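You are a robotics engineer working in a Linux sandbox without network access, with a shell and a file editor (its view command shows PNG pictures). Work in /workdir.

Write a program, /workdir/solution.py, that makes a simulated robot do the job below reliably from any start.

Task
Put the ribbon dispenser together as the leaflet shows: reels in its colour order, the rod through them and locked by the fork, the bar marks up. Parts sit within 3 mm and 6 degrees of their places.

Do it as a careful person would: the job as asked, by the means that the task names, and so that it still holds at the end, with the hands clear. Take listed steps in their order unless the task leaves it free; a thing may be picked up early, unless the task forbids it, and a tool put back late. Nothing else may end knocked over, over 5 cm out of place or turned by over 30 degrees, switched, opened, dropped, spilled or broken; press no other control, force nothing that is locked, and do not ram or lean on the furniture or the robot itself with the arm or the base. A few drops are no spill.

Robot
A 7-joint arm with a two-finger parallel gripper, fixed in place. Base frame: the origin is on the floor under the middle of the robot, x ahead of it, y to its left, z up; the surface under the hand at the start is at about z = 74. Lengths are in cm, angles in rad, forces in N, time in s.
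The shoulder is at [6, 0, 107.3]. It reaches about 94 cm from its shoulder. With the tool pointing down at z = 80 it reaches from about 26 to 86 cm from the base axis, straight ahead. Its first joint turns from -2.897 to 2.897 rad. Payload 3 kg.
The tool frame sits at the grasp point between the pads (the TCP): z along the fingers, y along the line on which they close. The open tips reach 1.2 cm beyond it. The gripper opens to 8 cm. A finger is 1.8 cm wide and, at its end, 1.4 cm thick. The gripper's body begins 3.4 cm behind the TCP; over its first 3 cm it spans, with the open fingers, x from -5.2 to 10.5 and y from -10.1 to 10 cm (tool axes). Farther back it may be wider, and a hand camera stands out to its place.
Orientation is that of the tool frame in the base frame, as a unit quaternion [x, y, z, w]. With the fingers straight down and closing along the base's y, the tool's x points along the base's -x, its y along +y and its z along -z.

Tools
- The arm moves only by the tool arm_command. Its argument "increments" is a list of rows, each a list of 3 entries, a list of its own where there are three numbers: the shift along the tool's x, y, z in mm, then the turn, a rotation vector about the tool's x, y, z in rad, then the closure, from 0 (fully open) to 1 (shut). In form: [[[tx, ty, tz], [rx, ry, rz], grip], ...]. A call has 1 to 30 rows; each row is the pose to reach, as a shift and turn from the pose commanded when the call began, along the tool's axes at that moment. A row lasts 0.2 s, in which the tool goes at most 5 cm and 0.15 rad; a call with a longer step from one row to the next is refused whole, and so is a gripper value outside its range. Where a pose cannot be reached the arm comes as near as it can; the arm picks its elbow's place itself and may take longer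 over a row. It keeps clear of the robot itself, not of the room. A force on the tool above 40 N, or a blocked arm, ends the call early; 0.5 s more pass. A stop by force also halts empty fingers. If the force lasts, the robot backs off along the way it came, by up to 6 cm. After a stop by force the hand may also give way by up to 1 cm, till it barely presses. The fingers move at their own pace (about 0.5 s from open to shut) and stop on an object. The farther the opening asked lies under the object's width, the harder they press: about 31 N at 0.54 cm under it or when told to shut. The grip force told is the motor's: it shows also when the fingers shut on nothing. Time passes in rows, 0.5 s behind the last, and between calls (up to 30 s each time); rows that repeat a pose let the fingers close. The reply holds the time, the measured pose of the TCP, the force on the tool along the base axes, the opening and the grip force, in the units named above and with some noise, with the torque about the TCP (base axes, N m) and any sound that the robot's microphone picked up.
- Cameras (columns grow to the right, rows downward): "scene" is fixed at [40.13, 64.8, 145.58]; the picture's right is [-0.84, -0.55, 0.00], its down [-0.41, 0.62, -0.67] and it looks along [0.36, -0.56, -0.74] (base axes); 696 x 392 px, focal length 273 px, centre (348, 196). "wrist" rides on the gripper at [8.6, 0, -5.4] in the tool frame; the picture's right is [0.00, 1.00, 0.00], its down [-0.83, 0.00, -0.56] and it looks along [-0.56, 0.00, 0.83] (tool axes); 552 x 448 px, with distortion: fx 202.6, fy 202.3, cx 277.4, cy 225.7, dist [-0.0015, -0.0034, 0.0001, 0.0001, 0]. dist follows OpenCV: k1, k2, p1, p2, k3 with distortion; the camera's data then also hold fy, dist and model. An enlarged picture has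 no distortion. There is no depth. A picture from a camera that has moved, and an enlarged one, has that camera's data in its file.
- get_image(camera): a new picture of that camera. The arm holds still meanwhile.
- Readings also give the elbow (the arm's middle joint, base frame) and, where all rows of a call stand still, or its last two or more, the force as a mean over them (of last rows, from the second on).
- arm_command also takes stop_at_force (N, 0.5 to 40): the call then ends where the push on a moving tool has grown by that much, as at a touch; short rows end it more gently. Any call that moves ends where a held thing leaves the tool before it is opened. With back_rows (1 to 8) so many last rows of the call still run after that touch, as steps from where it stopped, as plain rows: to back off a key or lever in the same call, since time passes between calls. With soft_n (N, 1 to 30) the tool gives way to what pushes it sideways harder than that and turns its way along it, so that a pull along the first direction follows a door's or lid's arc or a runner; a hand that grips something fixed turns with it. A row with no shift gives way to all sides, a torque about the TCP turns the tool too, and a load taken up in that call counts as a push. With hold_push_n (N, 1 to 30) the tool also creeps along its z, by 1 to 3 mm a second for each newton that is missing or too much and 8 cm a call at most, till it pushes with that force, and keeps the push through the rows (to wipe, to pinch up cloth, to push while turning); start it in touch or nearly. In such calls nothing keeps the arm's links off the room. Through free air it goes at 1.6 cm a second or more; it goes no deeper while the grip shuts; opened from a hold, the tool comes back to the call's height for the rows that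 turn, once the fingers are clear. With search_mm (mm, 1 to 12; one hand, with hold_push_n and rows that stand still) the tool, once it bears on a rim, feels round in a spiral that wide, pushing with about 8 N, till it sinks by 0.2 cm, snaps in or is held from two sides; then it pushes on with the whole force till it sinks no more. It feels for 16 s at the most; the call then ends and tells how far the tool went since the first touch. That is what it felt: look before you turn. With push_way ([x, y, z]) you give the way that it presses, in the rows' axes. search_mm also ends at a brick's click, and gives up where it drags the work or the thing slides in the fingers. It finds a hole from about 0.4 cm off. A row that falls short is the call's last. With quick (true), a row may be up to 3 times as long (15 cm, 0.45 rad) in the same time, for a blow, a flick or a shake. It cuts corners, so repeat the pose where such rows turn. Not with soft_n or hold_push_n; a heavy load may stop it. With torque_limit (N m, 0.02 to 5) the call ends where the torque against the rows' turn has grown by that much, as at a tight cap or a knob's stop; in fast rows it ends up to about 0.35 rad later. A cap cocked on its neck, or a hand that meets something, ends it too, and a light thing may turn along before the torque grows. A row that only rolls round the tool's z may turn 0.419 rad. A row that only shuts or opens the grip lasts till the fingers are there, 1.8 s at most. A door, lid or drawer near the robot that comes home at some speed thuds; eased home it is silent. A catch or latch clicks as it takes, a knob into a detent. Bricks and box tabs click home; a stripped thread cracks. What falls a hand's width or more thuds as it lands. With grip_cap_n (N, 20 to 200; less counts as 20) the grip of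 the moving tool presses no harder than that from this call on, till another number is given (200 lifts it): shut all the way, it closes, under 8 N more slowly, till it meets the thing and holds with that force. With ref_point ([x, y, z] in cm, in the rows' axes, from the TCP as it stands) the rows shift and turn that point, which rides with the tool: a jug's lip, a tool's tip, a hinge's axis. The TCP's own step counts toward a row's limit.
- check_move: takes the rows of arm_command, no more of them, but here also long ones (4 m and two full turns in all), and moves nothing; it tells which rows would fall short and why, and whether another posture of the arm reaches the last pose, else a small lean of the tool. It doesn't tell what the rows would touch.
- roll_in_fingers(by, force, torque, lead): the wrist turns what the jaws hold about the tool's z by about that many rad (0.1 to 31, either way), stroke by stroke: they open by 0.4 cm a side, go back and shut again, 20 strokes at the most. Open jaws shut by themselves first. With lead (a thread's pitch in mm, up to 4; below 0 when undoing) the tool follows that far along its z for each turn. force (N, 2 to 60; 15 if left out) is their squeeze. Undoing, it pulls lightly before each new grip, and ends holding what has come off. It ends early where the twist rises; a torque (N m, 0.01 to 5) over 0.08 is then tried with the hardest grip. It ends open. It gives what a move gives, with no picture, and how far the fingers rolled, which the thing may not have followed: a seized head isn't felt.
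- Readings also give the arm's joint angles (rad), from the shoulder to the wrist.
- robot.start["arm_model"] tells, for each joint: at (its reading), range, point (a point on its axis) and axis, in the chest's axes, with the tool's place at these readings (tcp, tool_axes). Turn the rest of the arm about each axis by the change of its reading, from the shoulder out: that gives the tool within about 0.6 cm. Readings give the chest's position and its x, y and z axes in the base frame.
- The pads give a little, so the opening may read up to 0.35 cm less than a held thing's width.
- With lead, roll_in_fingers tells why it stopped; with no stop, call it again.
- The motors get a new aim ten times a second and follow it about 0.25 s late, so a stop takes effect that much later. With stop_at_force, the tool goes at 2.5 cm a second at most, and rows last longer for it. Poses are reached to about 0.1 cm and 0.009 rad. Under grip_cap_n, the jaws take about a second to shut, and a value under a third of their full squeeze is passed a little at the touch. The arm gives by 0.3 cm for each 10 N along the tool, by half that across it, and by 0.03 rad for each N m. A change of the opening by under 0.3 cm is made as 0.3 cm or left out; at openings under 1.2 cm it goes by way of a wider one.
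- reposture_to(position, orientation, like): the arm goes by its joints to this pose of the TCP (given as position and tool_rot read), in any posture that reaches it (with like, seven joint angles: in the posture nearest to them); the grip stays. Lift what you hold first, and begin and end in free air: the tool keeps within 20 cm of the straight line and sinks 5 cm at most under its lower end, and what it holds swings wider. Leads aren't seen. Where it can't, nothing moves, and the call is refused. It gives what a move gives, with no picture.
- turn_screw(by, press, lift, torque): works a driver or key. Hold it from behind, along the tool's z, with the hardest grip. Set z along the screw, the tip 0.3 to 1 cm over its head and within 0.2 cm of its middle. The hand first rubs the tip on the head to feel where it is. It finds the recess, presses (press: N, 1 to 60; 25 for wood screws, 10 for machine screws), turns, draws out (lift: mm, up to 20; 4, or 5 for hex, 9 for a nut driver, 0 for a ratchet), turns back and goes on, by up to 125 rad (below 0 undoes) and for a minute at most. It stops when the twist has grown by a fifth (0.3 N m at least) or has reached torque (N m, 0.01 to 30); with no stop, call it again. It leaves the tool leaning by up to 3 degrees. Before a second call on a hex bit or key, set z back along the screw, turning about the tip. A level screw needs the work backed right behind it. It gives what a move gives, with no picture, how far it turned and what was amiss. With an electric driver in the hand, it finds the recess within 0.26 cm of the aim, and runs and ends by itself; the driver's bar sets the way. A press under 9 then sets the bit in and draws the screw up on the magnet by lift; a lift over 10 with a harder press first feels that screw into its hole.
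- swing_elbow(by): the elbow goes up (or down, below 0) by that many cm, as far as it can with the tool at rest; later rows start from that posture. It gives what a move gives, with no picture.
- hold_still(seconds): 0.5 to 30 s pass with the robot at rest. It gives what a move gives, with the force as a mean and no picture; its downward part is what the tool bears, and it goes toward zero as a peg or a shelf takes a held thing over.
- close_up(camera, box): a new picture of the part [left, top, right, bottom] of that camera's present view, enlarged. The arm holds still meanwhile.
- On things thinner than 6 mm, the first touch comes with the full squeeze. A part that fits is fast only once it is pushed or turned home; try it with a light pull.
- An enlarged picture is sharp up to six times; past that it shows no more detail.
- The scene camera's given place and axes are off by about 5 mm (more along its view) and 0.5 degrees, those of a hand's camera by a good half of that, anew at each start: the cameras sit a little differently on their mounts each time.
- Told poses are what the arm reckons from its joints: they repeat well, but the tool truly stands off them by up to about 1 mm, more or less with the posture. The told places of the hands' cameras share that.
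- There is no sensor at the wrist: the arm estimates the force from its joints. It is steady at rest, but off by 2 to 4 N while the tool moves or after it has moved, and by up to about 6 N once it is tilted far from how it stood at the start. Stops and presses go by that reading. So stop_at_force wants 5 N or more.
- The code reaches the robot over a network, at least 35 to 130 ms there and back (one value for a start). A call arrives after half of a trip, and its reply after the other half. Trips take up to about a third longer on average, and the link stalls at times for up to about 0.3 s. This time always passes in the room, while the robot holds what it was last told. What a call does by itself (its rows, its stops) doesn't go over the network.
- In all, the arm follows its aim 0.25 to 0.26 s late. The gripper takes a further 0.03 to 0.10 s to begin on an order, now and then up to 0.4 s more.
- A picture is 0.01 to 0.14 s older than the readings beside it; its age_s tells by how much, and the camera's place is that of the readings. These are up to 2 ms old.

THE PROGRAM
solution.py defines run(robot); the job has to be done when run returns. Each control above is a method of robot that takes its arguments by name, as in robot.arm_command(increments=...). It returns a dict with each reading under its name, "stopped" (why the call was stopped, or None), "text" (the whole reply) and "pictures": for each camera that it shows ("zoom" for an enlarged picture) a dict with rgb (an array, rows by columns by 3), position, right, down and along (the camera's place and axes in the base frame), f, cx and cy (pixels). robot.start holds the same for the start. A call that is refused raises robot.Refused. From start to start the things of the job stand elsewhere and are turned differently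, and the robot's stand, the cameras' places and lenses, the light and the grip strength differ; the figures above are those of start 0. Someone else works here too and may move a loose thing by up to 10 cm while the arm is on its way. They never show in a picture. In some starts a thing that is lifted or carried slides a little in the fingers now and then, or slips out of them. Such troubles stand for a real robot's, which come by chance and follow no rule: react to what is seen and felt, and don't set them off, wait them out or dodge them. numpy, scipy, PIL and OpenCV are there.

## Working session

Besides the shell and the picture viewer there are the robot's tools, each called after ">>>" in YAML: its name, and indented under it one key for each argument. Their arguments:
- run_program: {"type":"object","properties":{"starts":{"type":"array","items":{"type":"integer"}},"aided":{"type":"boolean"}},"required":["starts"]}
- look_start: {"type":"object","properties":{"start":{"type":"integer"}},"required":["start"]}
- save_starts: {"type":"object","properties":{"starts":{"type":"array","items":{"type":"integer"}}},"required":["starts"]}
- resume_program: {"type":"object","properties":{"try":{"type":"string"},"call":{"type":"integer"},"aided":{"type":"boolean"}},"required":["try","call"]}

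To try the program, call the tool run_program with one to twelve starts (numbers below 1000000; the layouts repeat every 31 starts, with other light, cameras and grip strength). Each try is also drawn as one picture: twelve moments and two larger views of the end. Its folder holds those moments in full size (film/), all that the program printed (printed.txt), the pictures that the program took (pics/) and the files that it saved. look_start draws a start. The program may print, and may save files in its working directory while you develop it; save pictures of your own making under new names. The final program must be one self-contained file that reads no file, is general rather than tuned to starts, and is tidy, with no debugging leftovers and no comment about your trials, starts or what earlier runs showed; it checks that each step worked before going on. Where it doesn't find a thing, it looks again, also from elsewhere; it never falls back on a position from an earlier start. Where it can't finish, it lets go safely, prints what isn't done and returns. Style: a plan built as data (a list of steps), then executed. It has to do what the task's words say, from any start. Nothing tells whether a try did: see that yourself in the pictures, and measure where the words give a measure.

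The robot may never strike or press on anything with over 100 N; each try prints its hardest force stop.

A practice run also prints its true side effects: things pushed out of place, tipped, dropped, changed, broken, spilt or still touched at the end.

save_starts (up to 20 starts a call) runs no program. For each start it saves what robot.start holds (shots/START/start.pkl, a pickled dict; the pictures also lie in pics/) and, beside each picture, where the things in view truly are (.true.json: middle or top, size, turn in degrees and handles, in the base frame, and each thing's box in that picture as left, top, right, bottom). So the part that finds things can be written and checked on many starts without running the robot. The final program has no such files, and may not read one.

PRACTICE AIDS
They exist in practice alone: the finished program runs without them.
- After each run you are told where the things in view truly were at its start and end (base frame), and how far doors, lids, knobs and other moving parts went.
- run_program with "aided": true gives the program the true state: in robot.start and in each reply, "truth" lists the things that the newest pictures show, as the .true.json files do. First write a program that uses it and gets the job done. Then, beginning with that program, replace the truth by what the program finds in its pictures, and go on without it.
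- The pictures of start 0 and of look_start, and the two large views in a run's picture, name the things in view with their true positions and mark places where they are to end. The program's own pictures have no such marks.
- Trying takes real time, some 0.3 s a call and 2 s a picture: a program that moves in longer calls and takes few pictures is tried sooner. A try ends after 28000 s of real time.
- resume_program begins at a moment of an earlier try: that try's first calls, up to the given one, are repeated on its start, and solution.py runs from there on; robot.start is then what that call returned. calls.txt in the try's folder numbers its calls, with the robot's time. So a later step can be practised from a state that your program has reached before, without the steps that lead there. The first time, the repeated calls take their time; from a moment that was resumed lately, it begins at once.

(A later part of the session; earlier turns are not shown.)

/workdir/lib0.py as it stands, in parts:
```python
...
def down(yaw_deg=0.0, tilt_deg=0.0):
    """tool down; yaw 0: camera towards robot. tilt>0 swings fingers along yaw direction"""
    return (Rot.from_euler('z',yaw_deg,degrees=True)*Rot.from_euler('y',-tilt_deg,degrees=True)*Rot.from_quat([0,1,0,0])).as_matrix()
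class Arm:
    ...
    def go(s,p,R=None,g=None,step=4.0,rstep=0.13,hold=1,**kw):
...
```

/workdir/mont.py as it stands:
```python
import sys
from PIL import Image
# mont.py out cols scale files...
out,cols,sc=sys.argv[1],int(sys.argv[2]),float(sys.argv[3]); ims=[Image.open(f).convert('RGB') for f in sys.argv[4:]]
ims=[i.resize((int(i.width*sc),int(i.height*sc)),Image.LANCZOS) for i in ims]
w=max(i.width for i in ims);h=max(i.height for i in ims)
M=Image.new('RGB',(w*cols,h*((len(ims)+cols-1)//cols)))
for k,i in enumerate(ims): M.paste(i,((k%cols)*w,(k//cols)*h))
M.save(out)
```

```bash
cd /workdir; cut -c1-600 runs/008_start0/printed.txt | head -40; cd runs/008_start0/pics; python3 /workdir/mont.py /tmp/a.png 4 0.7 *zoom.png
```

```text
div grip err [-0.05 -0.04  0.05] F [-1.64, -0.04, -1.22] T [0.15, -0.25, -0.04] 6.63 31.0 []
pre err [-0.01  0.01  0.01] F [0.78, -0.85, -0.79] T [0.09, 0.14, -0.03] 6.63 30.7 []
in err [0.11 0.05 0.58] F [-3.01, 0.39, 10.27] T [-0.18, -0.14, 0.01] 6.63 30.8 []
home err [0.15 0.16 1.34] F [-10.63, -0.63, 22.96] T [0.01, -0.49, -0.01] 6.67 30.7 []
div grip err [ 0.   -0.02  0.04] F [0.7, 0.88, -1.91] T [-0.06, 0.02, -0.1] 6.63 31.0 []
pre err [-0.01 -0.05  0.02] F [0.64, 1.72, -0.41] T [-0.22, 0.0, 0.06] 6.63 30.8 []
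in err [0.17 0.05 0.92] F [-3.07, -1.99, 16.54] T [-0.17, -0.33, -0.03] 6.63 30.9 []
home err [0.14 0.22 1.52] F [-8.81, -0.29, 28.5] T [-0.12, -0.49, 0.16] 6.7 30.6 []
div grip err [ 0.   -0.04  0.06] F [-0.92, 0.06, -1.72] T [-0.03, -0.06, 0.0] 6.63 30.8 []
pre err [-0.01 -0.03  0.03] F [1.19, 0.02, -1.07] T [0.04, 0.12, -0.04] 6.63 30.8 []
in err [-0.02 -0.03 -0.01] F [-0.42, -0.95, -0.28] T [0.11, -0.1, 0.1] 6.63 30.6 []
home err [-0.   -0.04 -0.01] F [-0.9, -0.16, -1.21] T [-0.03, -0.14, -0.02] 6.63 30.5 []
div grip err [ 0.   -0.02  0.03] F [-1.26, -0.6, -0.76] T [0.2, -0.13, -0.11] 6.63 31.4 []
pre err [-0.04 -0.02 -0.01] F [-0.04, -0.84, -2.53] T [0.08, 0.07, -0.04] 6.63 31.4 []
in err [-0.02 -0.06  0.02] F [0.25, 0.02, -2.33] T [-0.07, 0.11, 0.06] 6.63 31.0 []
home err [ 0.   -0.08  0.05] F [-0.69, -1.6, 0.32] T [0.1, -0.01, 0.11] 6.63 31.0 []
reel grip err [ 0.04 -0.03  0.01] F [-0.2, -0.21, -1.95] T [0.01, 0.09, 0.04] 5.08 31.1 []
lifted err [-0.03 -0.05 -0.02] F [1.0, 0.1, -0.1] T [0.06, 0.0, -0.25] 5.08 31.3 []
home err [-0.01  0.    0.04] F [0.45, -0.67, 0.43] T [0.19, -0.03, 0.08] 5.08 30.4 []
reel grip err [ 0.03 -0.06 -0.02] F [-0.5, 0.86, -0.16] T [-0.17, 0.04, 0.01] 5.08 31.1 []
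lifted err [-0.04 -0.05  0.01] F [-0.7, 0.1, -2.8] T [0.0, -0.02, -0.19] 5.08 31.1 []
home err [0.39 0.01 1.52] F [-4.32, -2.99, 27.31] T [-0.06, -0.34, 0.0] 5.08 30.8 []
reel grip err [ 0.01 -0.04 -0.03] F [-1.49, 0.52, -0.22] T [-0.01, -0.13, 0.09] 5.08 31.1 []
lifted err [0.02 0.06 0.02] F [-0.2, -0.8, -1.3] T [0.01, 0.06, -0.12] 5.08 30.6 []
home err [-0.03  0.01  0.  ] F [-0.81, -1.38, -0.3] T [0.23, -0.02, 0.01] 5.08 30.8 []
reel grip err [ 0.01 -0.06  0.04] F [-0.61, -1.01, -1.1] T [0.08, -0.09, 0.14] 5.08 31.5 []
lifted err [ 0.03 -0.01  0.06] F [-0.9, -0.4, -0.6] T [-0.07, -0.02, -0.09] 5.08 30.6 []
home err [-0.02 -0.    0.  ] F [0.67, -1.08, -1.32] T [0.2, 0.07, 0.16] 5.08 30.7 []
stopped stopped in row 8: the force on the tool passed its limit at 42 N (the readings are from after the stop); the commanded pose is now the measured one
at flat err [0. 0. 0.] F [-6.7, -4.18, 28.47] T [-0.11, 0.06, 0.04] 7.97 0.1 []
flat grip err [ 0.13 -0.01  0.55] F [-1.27, -2.87, 6.83] T [0.03, 0.18, 0.18] 5.12 31.2 []
{'stopped': None, 'text': 'every row is in reach', 'every row is in reach': '', 'truth': [{'name': 'ribbon dispenser', 'centre': [63.9, 14.9, 77.2], 'size': [20.4, 11.4, 6.4], 'yaw': -108.0, 'tilt': 0, 'foot_top_z': [74.0, 80.4]}, {'name': 'ribbon reel', 'centre': [66.8, 20.3, 78.0], 'size': [2.2, 5.2, 5.2], 'yaw': -108.0, 'tilt': 5, 'foot_top_z': [75.2, 80.9]}, {'name': 'ribbon reel', 'centre': [64.9, 17.6, 78.9], 'size': [2.2, 5.2, 5.2], 'yaw': -108.0, 'tilt': 41, 'foot_top_z': [75.3, 82.6]}, {'name': 'ribbon reel', 'centre': [66.6, 54.9, 82.6], 'size': [2.2, 5.2, 5.2], 'yaw': 145.0, 'tilt':
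stand err [ 0.04  0.04 -0.09] F [1.74, -0.37, -0.86] T [-0.14, 0.1, -0.07] 5.12 31.4 []
[0.744, 1.141, 0.089, 1.115, 0.024, 1.89, 0.124]
regrip err [-0.05  0.09 -0.03] F [-0.04, -0.36, -0.86] T [0.0, -0.09, -0.18] 5.05 31.2 []
stopped stopped in row 12: the force on the tool passed its limit at 46 N (the readings are from after the stop); the commanded pose is now the measured one
home err [0. 0. 0.] F [-15.85, -3.98, 38.0] T [-0.1, 0.04, 0.0] 5.02 31.0 []
stopped stopped in row 23: the arm was blocked; the commanded pose is now the measured one
stopped stopped in row 2: the arm was blocked (forearm on something outside); the commanded pose is now the measured one
at rod err [0. 0. 0.] F [0.1, -1.9, -0.8] T [0.04, -0.13, -0.07] 3.22 0.1 []
```

View /tmp/a.png

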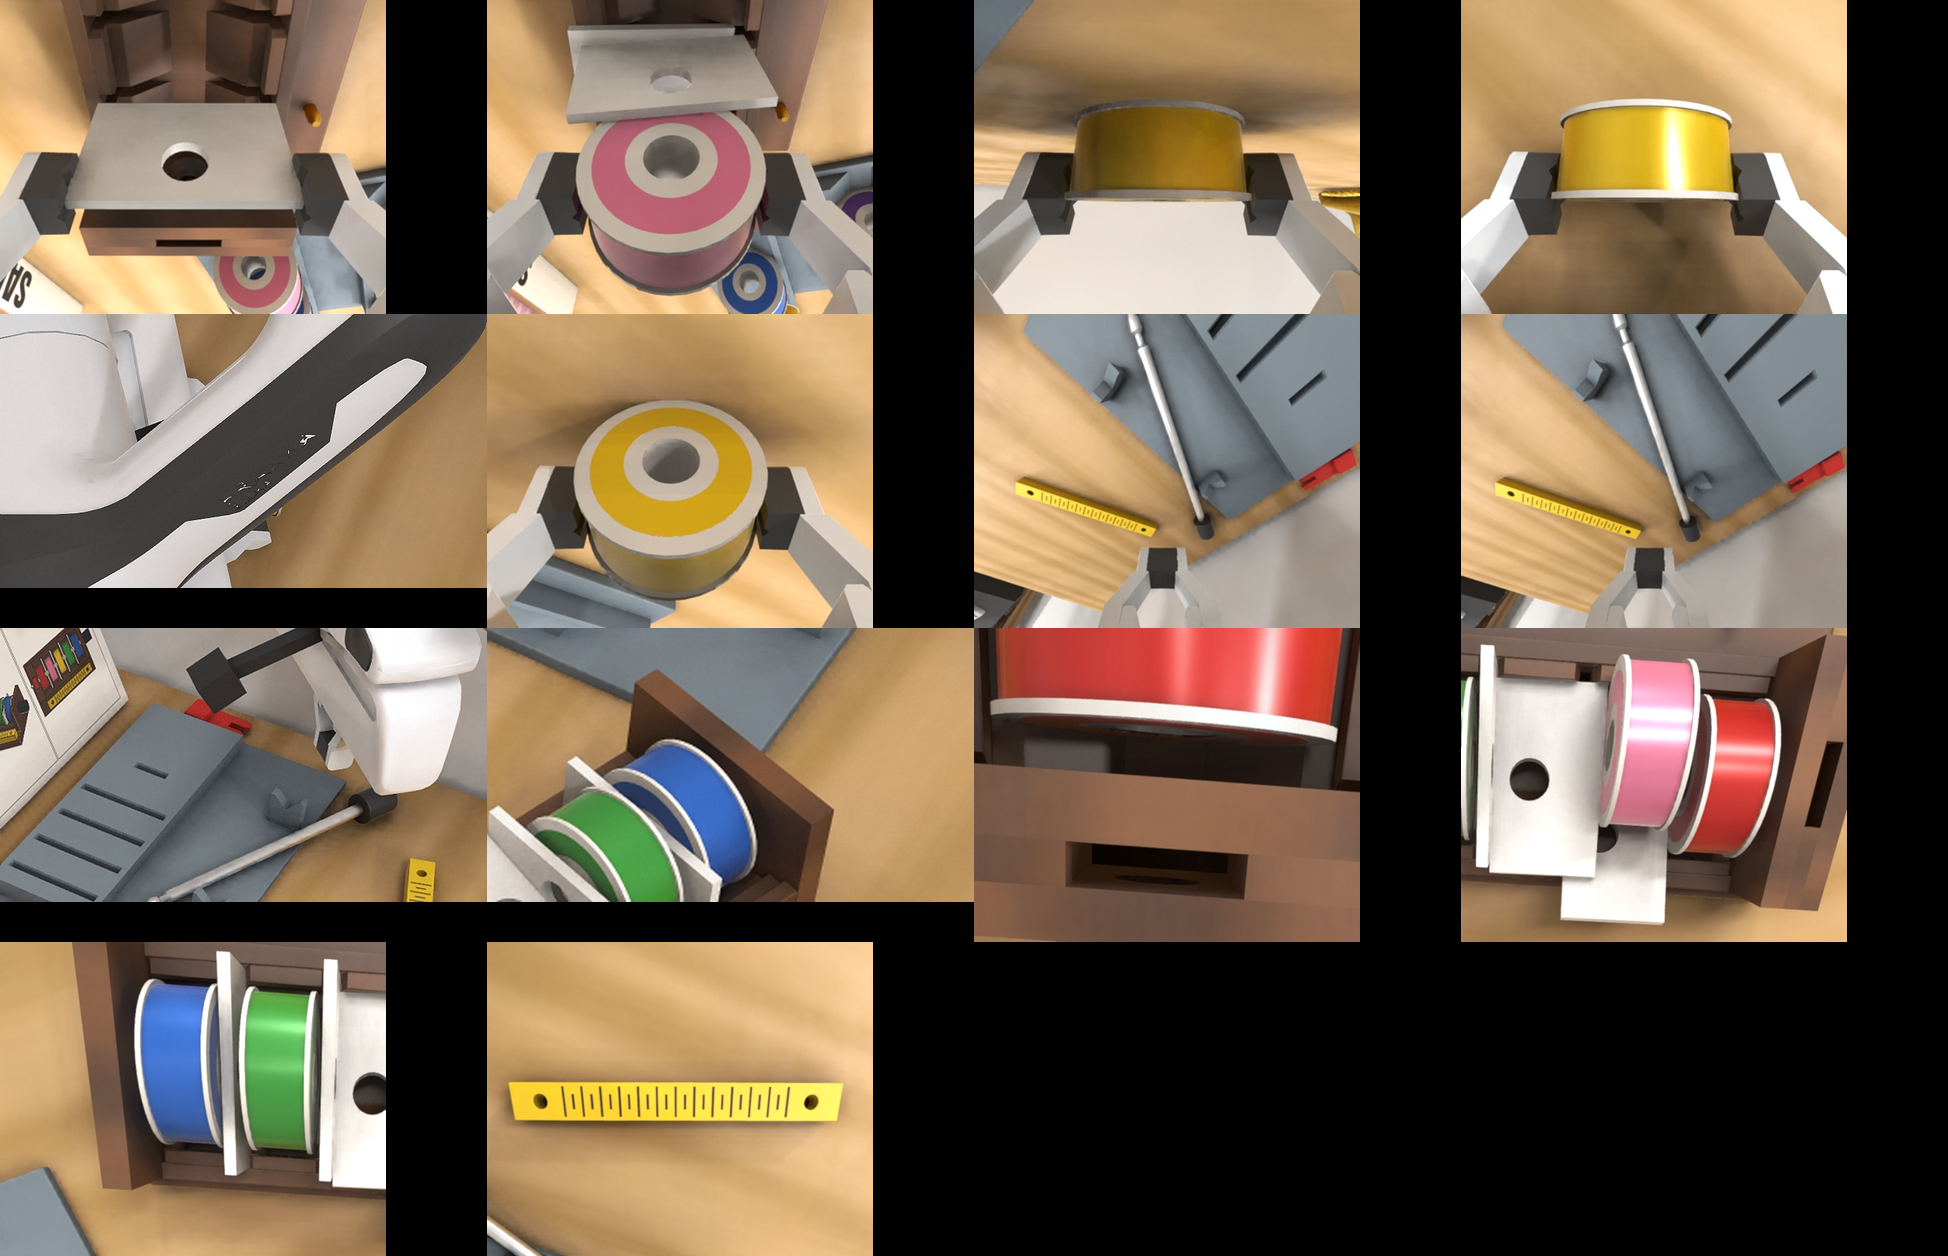

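```bash
cd /workdir
cat lib0.py > solution.py; cat >> solution.py <<'E'
def run(robot):
    a=Arm(robot)
    def rep(t):
        l=a.last; print(t,l['time_s'],l['position'],l['tool_rot'],'F',l.get('mean force',l['ft_force']),l['joint angles'],l['stopped'])
    def rp(p,R,like=None):
        try:
            kw={} if like is None else {'like':like}
            a.last=robot.reposture_to(position=list(map(float,p)),orientation=list(Rot.from_matrix(R).as_quat()),**kw); a.p=np.array(p,float); a.R=R; rep('rp'); 
        except robot.Refused as e: print('refused',e)
    rp([60,0,92],down(0),[0,.3,0,2,0,.8,0]); print(a.last['text'])
    rp([60,0,92],down(170),[0,.3,0,2,0,.8,-2.97])
    rp([60,0,92],down(-100),[0,.3,0,2,0,.8,1.75])
    rp([60,0,92],down(0),[.5,.3,-.5,2,0,.8,0])
    rp([40,40,88],down(0),[.8,.3,0,2,0,.8,.8])
    a.go(a.p,hold=2); rep('still')
    print(robot.check_move(increments=[[[0,0,0],[0,0,2.0],0],[[-600,0,0],[0,0,0],0]])['text'])
    # wall
    rp([55,-15,90],down(0),[-.3,.3,0,2,0,.8,-.3])
    a.go([55,-27,90],step=.4,stop_at_force=6); rep('wall')
    a.go([55,-15,90])
    for tilt in (30,45,-55,-65):
        rp([38,22,86],down(90,tilt)); a.go([38,22,80],hold=1); a.go([38,22,74.5],step=.2,stop_at_force=6); rep('table %d'%tilt); a.go([38,22,86])
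    rp([38,22,86],down(90,0)); a.go([38,22,78],hold=1); a.go([38,22,74.5],step=.2,stop_at_force=6); rep('table 0'); a.go([38,22,86])
E
```

```text
(no output)
```

>>> run_program:
  starts: [0]

```text
start 0: the program ran to its end; ended at 75 s after 30 calls; force stops 0; side effects: none; picture: runs/009_start0/film.png
truly, at the start (base frame, cm): ribbon dispenser middle [63.9, 14.9, 77.2], turned -108.0 degrees; ribbon reel middle [57.2, 39.5, 77.2], turned -90.0 degrees; ribbon reel middle [66.8, 33.7, 77.2], turned -90.0 degrees; ribbon reel middle [66.7, 54.7, 75.1], turned -42.0 degrees; ribbon reel middle [57.2, 45.3, 77.2], turned -90.0 degrees; ribbon reel middle [66.8, 39.5, 77.2], turned -90.0 degrees; reel divider middle [75.7, -3.0, 76.8], turned -90.0 degrees; reel divider middle [75.7, -6.5, 76.8], turned -90.0 degrees; reel divider middle [75.7, -10.0, 76.8], turned -90.0 degrees; reel divider middle [75.7, -13.5, 76.8], turned -90.0 degrees; reel rod middle [64.2, -15.4, 75.1], turned -116.0 degrees; locking fork middle [74.8, -28.3, 74.6], turned -2.0 degrees; measuring bar middle [51.9, -12.2, 74.7], turned -72.0 degrees
truly, at the end (base frame, cm): ribbon dispenser middle [63.9, 14.9, 77.2], turned -108.0 degrees; ribbon reel middle [57.2, 39.5, 77.2], turned -90.0 degrees; ribbon reel middle [66.8, 33.7, 77.2], turned -90.0 degrees; ribbon reel middle [66.7, 54.7, 75.1], turned -42.0 degrees; ribbon reel middle [57.2, 45.3, 77.2], turned -90.0 degrees; ribbon reel middle [66.8, 39.5, 77.2], turned -90.0 degrees; reel divider middle [75.7, -3.0, 76.8], turned -90.0 degrees; reel divider middle [75.7, -6.5, 76.8], turned -90.0 degrees; reel divider middle [75.7, -10.0, 76.8], turned -90.0 degrees; reel divider middle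 [75.7, -13.5, 76.8], turned -90.0 degrees; reel rod middle [64.2, -15.4, 75.1], turned -116.0 degrees; locking fork middle [74.8, -28.3, 74.6], turned -2.0 degrees; measuring bar middle [51.9, -12.2, 74.7], turned -72.0 degrees; purple ribbon reel middle [57.2, 33.7, 77.2], turned -90.0 degrees; reel tray middle [62.0, 39.5, 74.8], turned -90.0 degrees
 0.379, -2.798] stopped in row 25: the force on the tool changed by as much as was asked; the commanded pose now lies on the row's line, as far along as the tool got
rp 40.8 [38.02, 21.95, 85.99] [0.653, -0.653, -0.272, -0.272] F [-1.6, 2.6, -2.5] [0.288, 0.014, 0.141, 2.758, 1.602, 0.7, -2.609] None
stopped stopped in row 16: the force on the tool changed by as much as was asked; the commanded pose now lies on the row's line, as far along as the tool got
table 45 45.8 [38.0, 21.93, 77.24] [-0.653, 0.654, 0.269, 0.27] F [-0.9, 2.8, -1.5] [0.284, 0.339, 0.133, 2.634, 1.81, 0.686, -2.918] stopped in row 16: the force on the tool changed by as much as was asked; the commanded pose now lies on the row's line, as far along as the tool got
rp 50.6 [38.04, 22.0, 86.02] [-0.627, 0.628, -0.325, -0.327] F [0.4, -0.1, -0.3] [1.585, 0.466, -0.719, 2.29, -0.319, 1.26, -0.546] None
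stopped stopped in row 24: the force on the tool changed by as much as was asked; the commanded pose now lies on the row's line, as far along as the tool got
table -55 57.1 [37.97, 22.02, 75.67] [-0.626, 0.629, -0.326, -0.327] F [0.6, -0.9, -1.4] [1.482, 0.74, -0.59, 2.222, -0.204, 1.072, -0.534] stopped in row 24: the force on the tool changed by as much as was asked; the commanded pose now lies on the row's line, as far along as the tool got
rp 59.4 [37.99, 21.99, 85.94] [-0.596, 0.598, -0.379, -0.38] F [1.2, -1.1, -0.8] [1.539, 0.565, -0.642, 2.196, -0.353, 1.412, -0.522] None
stopped stopped in row 19: the force on the tool changed by as much as was asked; the commanded pose now lies on the row's line, as far along as the tool got
table -65 64.8 [38.01, 21.99, 76.77] [-0.597, 0.599, -0.377, -0.379] F [1.2, -0.6, 1.3] [1.459, 0.796, -0.548, 2.122, -0.265, 1.265, -0.499] stopped in row 19: the force on the tool changed by as much as was asked; the commanded pose now lies on the row's line, as far along as the tool got
rp 68.5 [38.01, 22.05, 86.01] [-0.707, 0.707, 0.001, -0.001] F [-0.6, 0.7, -1.4] [0.696, -0.016, -0.094, 2.763, -0.002, 0.394, -0.965] None
stopped stopped in row 16: the force on the tool changed by as much as was asked; the commanded pose now lies on the row's line, as far along as the tool got
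table 0 73.3 [38.02, 22.0, 75.25] [-0.707, 0.707, 0.0, -0.001] F [-0.9, -1.5, 0.2] [0.592, 0.374, 0.005, 2.698, -0.028, 0.072, -0.948] stopped in row 16: the force on the tool changed by as much as was asked; the commanded pose now lies on the row's line, as far along as the tool got
```

```bash
cd /workdir; cut -c1-400 runs/009_start0/printed.txt | head -28
```

```text
rp 1.9 [59.97, -0.02, 91.97] [0.001, 1.0, 0.002, 0.001] F [2.2, -0.5, -0.8] [-0.014, 0.192, 0.012, 2.25, 0.002, 0.698, -0.002] None
time_s: 1.9
position: [59.97, -0.02, 91.97]
tool_rot: [0.001, 1.0, 0.002, 0.001]
ft_force: [2.2, -0.5, -0.8]
ft_torque: [-0.04, 0.22, -0.06]
grip_width: 8.0
grip_force: 0.1
joint angles: [-0.014, 0.192, 0.012, 2.25, 0.002, 0.698, -0.002]
elbow: [20.09, -0.09, 136.7]
chest position: [-0.01, 0.01, 107.3]
chest axes: [[1.0, 0.0001, 0.0], [-0.0001, 1.0, 0.0], [0.0, 0.0, 1.0]]
rp 6.6 [59.98, 0.01, 91.97] [0.996, -0.088, 0.0, -0.001] F [1.8, -0.5, -2.9] [-0.171, 0.195, 0.171, 2.25, -0.051, 0.7, -2.93] None
rp 13.6 [59.98, -0.03, 92.01] [0.765, 0.644, -0.002, 0.0] F [0.6, -1.1, -1.7] [0.281, 0.201, -0.281, 2.246, 0.082, 0.705, 1.686] None
rp 16.7 [60.06, 0.01, 92.0] [-0.002, 1.0, 0.001, 0.0] F [0.1, -1.1, -2.0] [0.257, 0.201, -0.257, 2.246, 0.08, 0.702, -0.059] None
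rp 18.6 [39.97, 40.05, 87.95] [-0.002, 1.0, -0.003, 0.001] F [0.0, 0.8, -1.4] [0.799, 0.243, 0.068, 2.311, -0.038, 0.593, 0.894] None
still 19.8 [39.95, 40.01, 87.97] [-0.001, 1.0, -0.001, 0.0] F [0.59, 0.32, -1.76] [0.796, 0.241, 0.07, 2.313, -0.031, 0.59, 0.888] None
would fall short: row 2 (row 2: the arm is stretched; short by 24.0 cm and 0.803 rad; no clear posture reaches the last pose from here)
rp 22.6 [55.0, -15.05, 90.04] [-0.001, 1.0, -0.001, 0.0] F [0.4, -0.7, -2.1] [-0.265, 0.166, -0.031, 2.353, 0.007, 0.621, -0.305] None
stopped stopped in row 20: the force on the tool changed by as much as was asked; the commanded pose now lies on the row's line, as far along as the tool got
wall 27.1 [55.05, -22.27, 90.04] [-0.001, 1.0, -0.003, 0.001] F [-0.5, 3.2, -1.8] [-0.346, 0.227, -0.08, 2.264, 0.023, 0.649, -0.442] stopped in row 20: the force on the tool changed by as much as was asked; the commanded pose now lies on the row's line, as far along as the tool got
rp 31.7 [37.99, 22.01, 86.03] [-0.683, 0.683, 0.182, 0.183] F [-1.4, 0.3, -3.3] [0.37, -0.016, 0.211, 2.759, 1.379, 0.44, -2.278] None
stopped stopped in row 25: the force on the tool changed by as much as was asked; the commanded pose now lies on the row's line, as far along as the tool got
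table 30 38.3 [38.04, 21.99, 75.54] [-0.682, 0.684, 0.182, 0.183] F [-0.2, -2.1, 6.4] [0.372, 0.38, 0.197, 2.576, 1.812, 0.379, -2.798] stopped in row 25: the force on the tool changed by as much as was asked; the commanded pose now lies on the row's line, as far along as the tool got
rp 40.8 [38.02, 21.95, 85.99] [0.653, -0.653, -0.272, -0.272] F [-1.6, 2.6, -2.5] [0.288, 0.014, 0.141, 2.758, 1.602, 0.7, -2.609] None
stopped stopped in row 16: the force on the tool changed by as much as was asked; the commanded pose now lies on the row's line, as far along as the tool got
table 45 45.8 [38.0, 21.93, 77.24] [-0.653, 0.654, 0.269, 0.27] F [-0.9, 2.8, -1.5] [0.284, 0.339, 0.133, 2.634, 1.81, 0.686, -2.918] stopped in row 16: the force on the tool changed by as much as was asked; the commanded pose now lies on the row's line, as far along as the tool got
rp 50.6 [38.04, 22.0, 86.02] [-0.627, 0.628, -0.325, -0.327] F [0.4, -0.1, -0.3] [1.585, 0.466, -0.719, 2.29, -0.319, 1.26, -0.546] None
```

```bash
cd /workdir && ls -la && cat lib0.py && cat dev.py && cat summ.py
```

```text
total 64
drwxr-xr-x  6 agent agent 4096 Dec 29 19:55 .
drwxr-xr-x 22 root  root  4096 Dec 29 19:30 ..
-rw-r--r--  1 agent agent 1616 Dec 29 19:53 cal0.py
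-rw-r--r--  1 agent agent 2712 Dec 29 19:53 dev.py
-rw-r--r--  1 agent agent 2283 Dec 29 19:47 lib0.py
-rw-r--r--  1 agent agent  476 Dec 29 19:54 m1.py
-rw-r--r--  1 agent agent  572 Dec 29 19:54 m2.py
-rw-r--r--  1 agent agent 2137 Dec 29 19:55 m3.py
-rw-r--r--  1 agent agent  451 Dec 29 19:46 mont.py
drwxr-xr-x  2 agent agent 4096 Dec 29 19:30 pics
drwxr-xr-x 10 agent agent 4096 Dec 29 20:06 runs
drwxr-xr-x 22 agent agent 4096 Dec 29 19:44 shots
-rw-r--r--  1 agent agent 3622 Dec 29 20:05 solution.py
drwxr-xr-x  3 agent agent 4096 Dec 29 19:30 start0
-rw-r--r--  1 agent agent  603 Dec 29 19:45 summ.py
import numpy as np
from scipy.spatial.transform import Rotation as Rot
def down(yaw_deg=0.0, tilt_deg=0.0):
    """tool down; yaw 0: camera towards robot. tilt>0 swings fingers along yaw direction"""
    return (Rot.from_euler('z',yaw_deg,degrees=True)*Rot.from_euler('y',-tilt_deg,degrees=True)*Rot.from_quat([0,1,0,0])).as_matrix()
class Arm:
    def __init__(s,robot):
        s.r=robot; s.last=robot.start; s.sync(); s.g=1-s.last['grip_width']/8
        s.g=float(np.clip(s.g,0,1))
    def sync(s):
        s.p=np.array(s.last['position'],float); s.R=Rot.from_quat(s.last['tool_rot']).as_matrix()
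    def go(s,p,R=None,g=None,step=4.0,rstep=0.13,hold=1,**kw):
        p=np.array(p,float); R=s.R if R is None else R
        if g is not None: s.g=g
        while True:
            d=s.R.T@(p-s.p); w=Rot.from_matrix(s.R.T@R).as_rotvec()
            n=max(1,int(np.ceil(max(np.linalg.norm(d)/step,np.linalg.norm(w)/rstep))))
            m=min(n,28)
            rows=[[list(d*10*(i+1)/n),list(w*(i+1)/n),s.g] for i in range(m)]
            if m==n: rows+=[rows[-1]]*hold
            s.last=s.r.arm_command(increments=rows,**kw)
            s.p=s.p+s.R@d*m/n; s.R=s.R@Rot.from_rotvec(w*m/n).as_matrix()
            if s.last['stopped']:
                print('stopped',s.last['stopped']); s.sync(); return s.last
            if m==n: return s.last
CAMP=np.array([8.6,0,-5.4])
def zoom_at(robot,arm,P,half,cam='wrist'):
    """enlarged picture round world point P, half = half width in cm"""
    if cam=='wrist':
        R=arm.R; c=arm.p+R@CAMP
        ax=np.array([R@[0,1,0],R@[-.8267,0,-.5626],R@[-.5626,0,.8267]]); f,cx,cy,W,H=202.6,277.4,225.7,552,448
    else:
        s=robot.start['pictures']['scene']; c=np.array(s['position']); ax=np.array([s['right'],s['down'],s['along']]); f,cx,cy,W,H=s['f'],s['cx'],s['cy'],696,392
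    q=ax@(np.array(P,float)-c); u=cx+f*q[0]/q[2]; v=cy+f*q[1]/q[2]; h=f*half/q[2]; k=h*H/W
    box=[int(max(0,u-h)),int(max(0,v-k)),int(min(W,u+h)),int(min(H,v+k))]
    return robot.close_up(camera=cam,box=box)
def view(arm,P,dist,yaw,tilt,aim=20):
    """put the camera so that P lies aim degrees from tool z, dist away"""
    R=down(yaw,tilt); d=R@[-np.sin(np.radians(aim)),0,np.cos(np.radians(aim))]
    return arm.go(np.array(P)-d*dist-R@CAMP,R,hold=2)
import json,numpy as np,cv2
from PIL import Image
from scipy.spatial.transform import Rotation as Rot
from scipy.optimize import least_squares
def load(path):
    j=json.load(open(path.replace('.png','.json'))); j['rgb']=np.array(Image.open(path).convert('RGB')); return j
def pose(p,yaw):
    T=np.eye(4); T[:3,:3]=Rot.from_euler('z',yaw,degrees=True).as_matrix(); T[:3,3]=p; return T
def cam(j,d=np.zeros(6)):
    A=np.array([j['right'],j['down'],j['along']],float); c=np.array(j['position'],float)+A.T@d[:3]
    return c,Rot.from_rotvec(d[3:]).as_matrix().T@A
def proj(j,P,d=np.zeros(6)):
    c,A=cam(j,d); q=(np.atleast_2d(P)-c)@A.T
    return np.stack([j['cx']-.5+j['f']*q[:,0]/q[:,2],j['cy']-.5+j.get('fy',j['f'])*q[:,1]/q[:,2]],1)
def rectify(j,T,axis,val,r0,r1,d=np.zeros(6),s=80,grid=True):
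    """plane axis=val of frame T; r0,r1 ranges of the other two axes"""
    o=[i for i in range(3) if i!=axis]
    a=np.arange(r0[0],r0[1],1/s); b=np.arange(r1[1],r1[0],-1/s)
    A,B=np.meshgrid(a,b); P=np.zeros(A.shape+(3,)); P[...,o[0]]=A; P[...,o[1]]=B; P[...,axis]=val
    uv=proj(j,P.reshape(-1,3)@T[:3,:3].T+T[:3,3],d).reshape(A.shape+(2,)).astype('f4')
    im=cv2.remap(j['rgb'],uv[...,0],uv[...,1],cv2.INTER_CUBIC)
    if grid:
        for x in range(int(np.ceil(r0[0])),int(r0[1])+1):
            for y in range(int(np.ceil(r1[0])),int(r1[1])+1):
                cv2.drawMarker(im,(int(round((x-r0[0])*s)),int(round((r1[1]-y)*s))),(0,255,255),cv2.MARKER_CROSS,7,1)
            cv2.putText(im,str(x),(int((x-r0[0])*s)-4,12),0,.4,(0,255,0),1)
        for y in range(int(np.ceil(r1[0])),int(r1[1])+1): cv2.putText(im,str(y),(0,int((r1[1]-y)*s)+4),0,.4,(0,255,0),1)
    return im
def show(ims,cols,path='/tmp/a.png'):
    w=max(i.shape[1] for i in ims);h=max(i.shape[0] for i in ims)
    M=np.zeros((h*((len(ims)+cols-1)//cols),w*cols,3),np.uint8)
    for k,i in enumerate(ims): M[(k//cols)*h:(k//cols)*h+i.shape[0],(k%cols)*w:(k%cols)*w+i.shape[1]]=i
    Image.fromarray(M).save(path)
def edge_search(j,uv,t,R):
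    g=cv2.GaussianBlur(np.sqrt(j['rgb'].astype('f4')/255),(0,0),1.0)
    n=np.stack([-t[:,1],t[:,0]],1); s=np.arange(-R-1,R+1.01,.5)
    prof=0
    for k in(-2,0,2):
        q=(uv[:,None]+s[None,:,None]*n[:,None]+k*t[:,None]).astype('f4'); prof=prof+cv2.remap(g,q[...,0],q[...,1],cv2.INTER_LINEAR,borderMode=cv2.BORDER_REPLICATE)/3
    G=np.linalg.norm(prof[:,2:]-prof[:,:-2],axis=2); s=s[1:-1]
    pk=(G[:,1:-1]>=G[:,2:])&(G[:,1:-1]>G[:,:-2])
    sc=np.where(pk,np.sqrt(G[:,1:-1])*np.exp(-.5*(s[1:-1]/(R*.6))**2),0); i=sc.argmax(1)+1; r=np.arange(len(uv))
    a,b,c=G[r,i-1],G[r,i],G[r,i+1]; off=s[i]+.25*(a-c)/np.minimum(a-2*b+c,-1e-9)
    return uv+off[:,None]*n,n,np.where(sc.max(1)>0,b,0)
import json,pickle,sys,os
for s in sorted(map(int,os.listdir('shots'))):
    st=pickle.load(open(f'shots/{s}/start.pkl','rb'))
    T={}
    for c in ('scene','wrist'):
        for t in json.load(open(f'shots/{s}/pics/000_{c}.true.json'))['things']:
            T[(t['name'],tuple(t['centre']))]=t
    print('==',s,st['position'],st['tool_rot'],'chest',st['chest position'],'scene',st['pictures']['scene']['position'],st['pictures']['scene']['f'], st['pictures']['wrist']['f'])
    for k,t in sorted(T.items()):
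        print('   ',t['name'][:9],t['centre'],t['size'],t['yaw'],t['tilt'],t['foot_top_z'])
```

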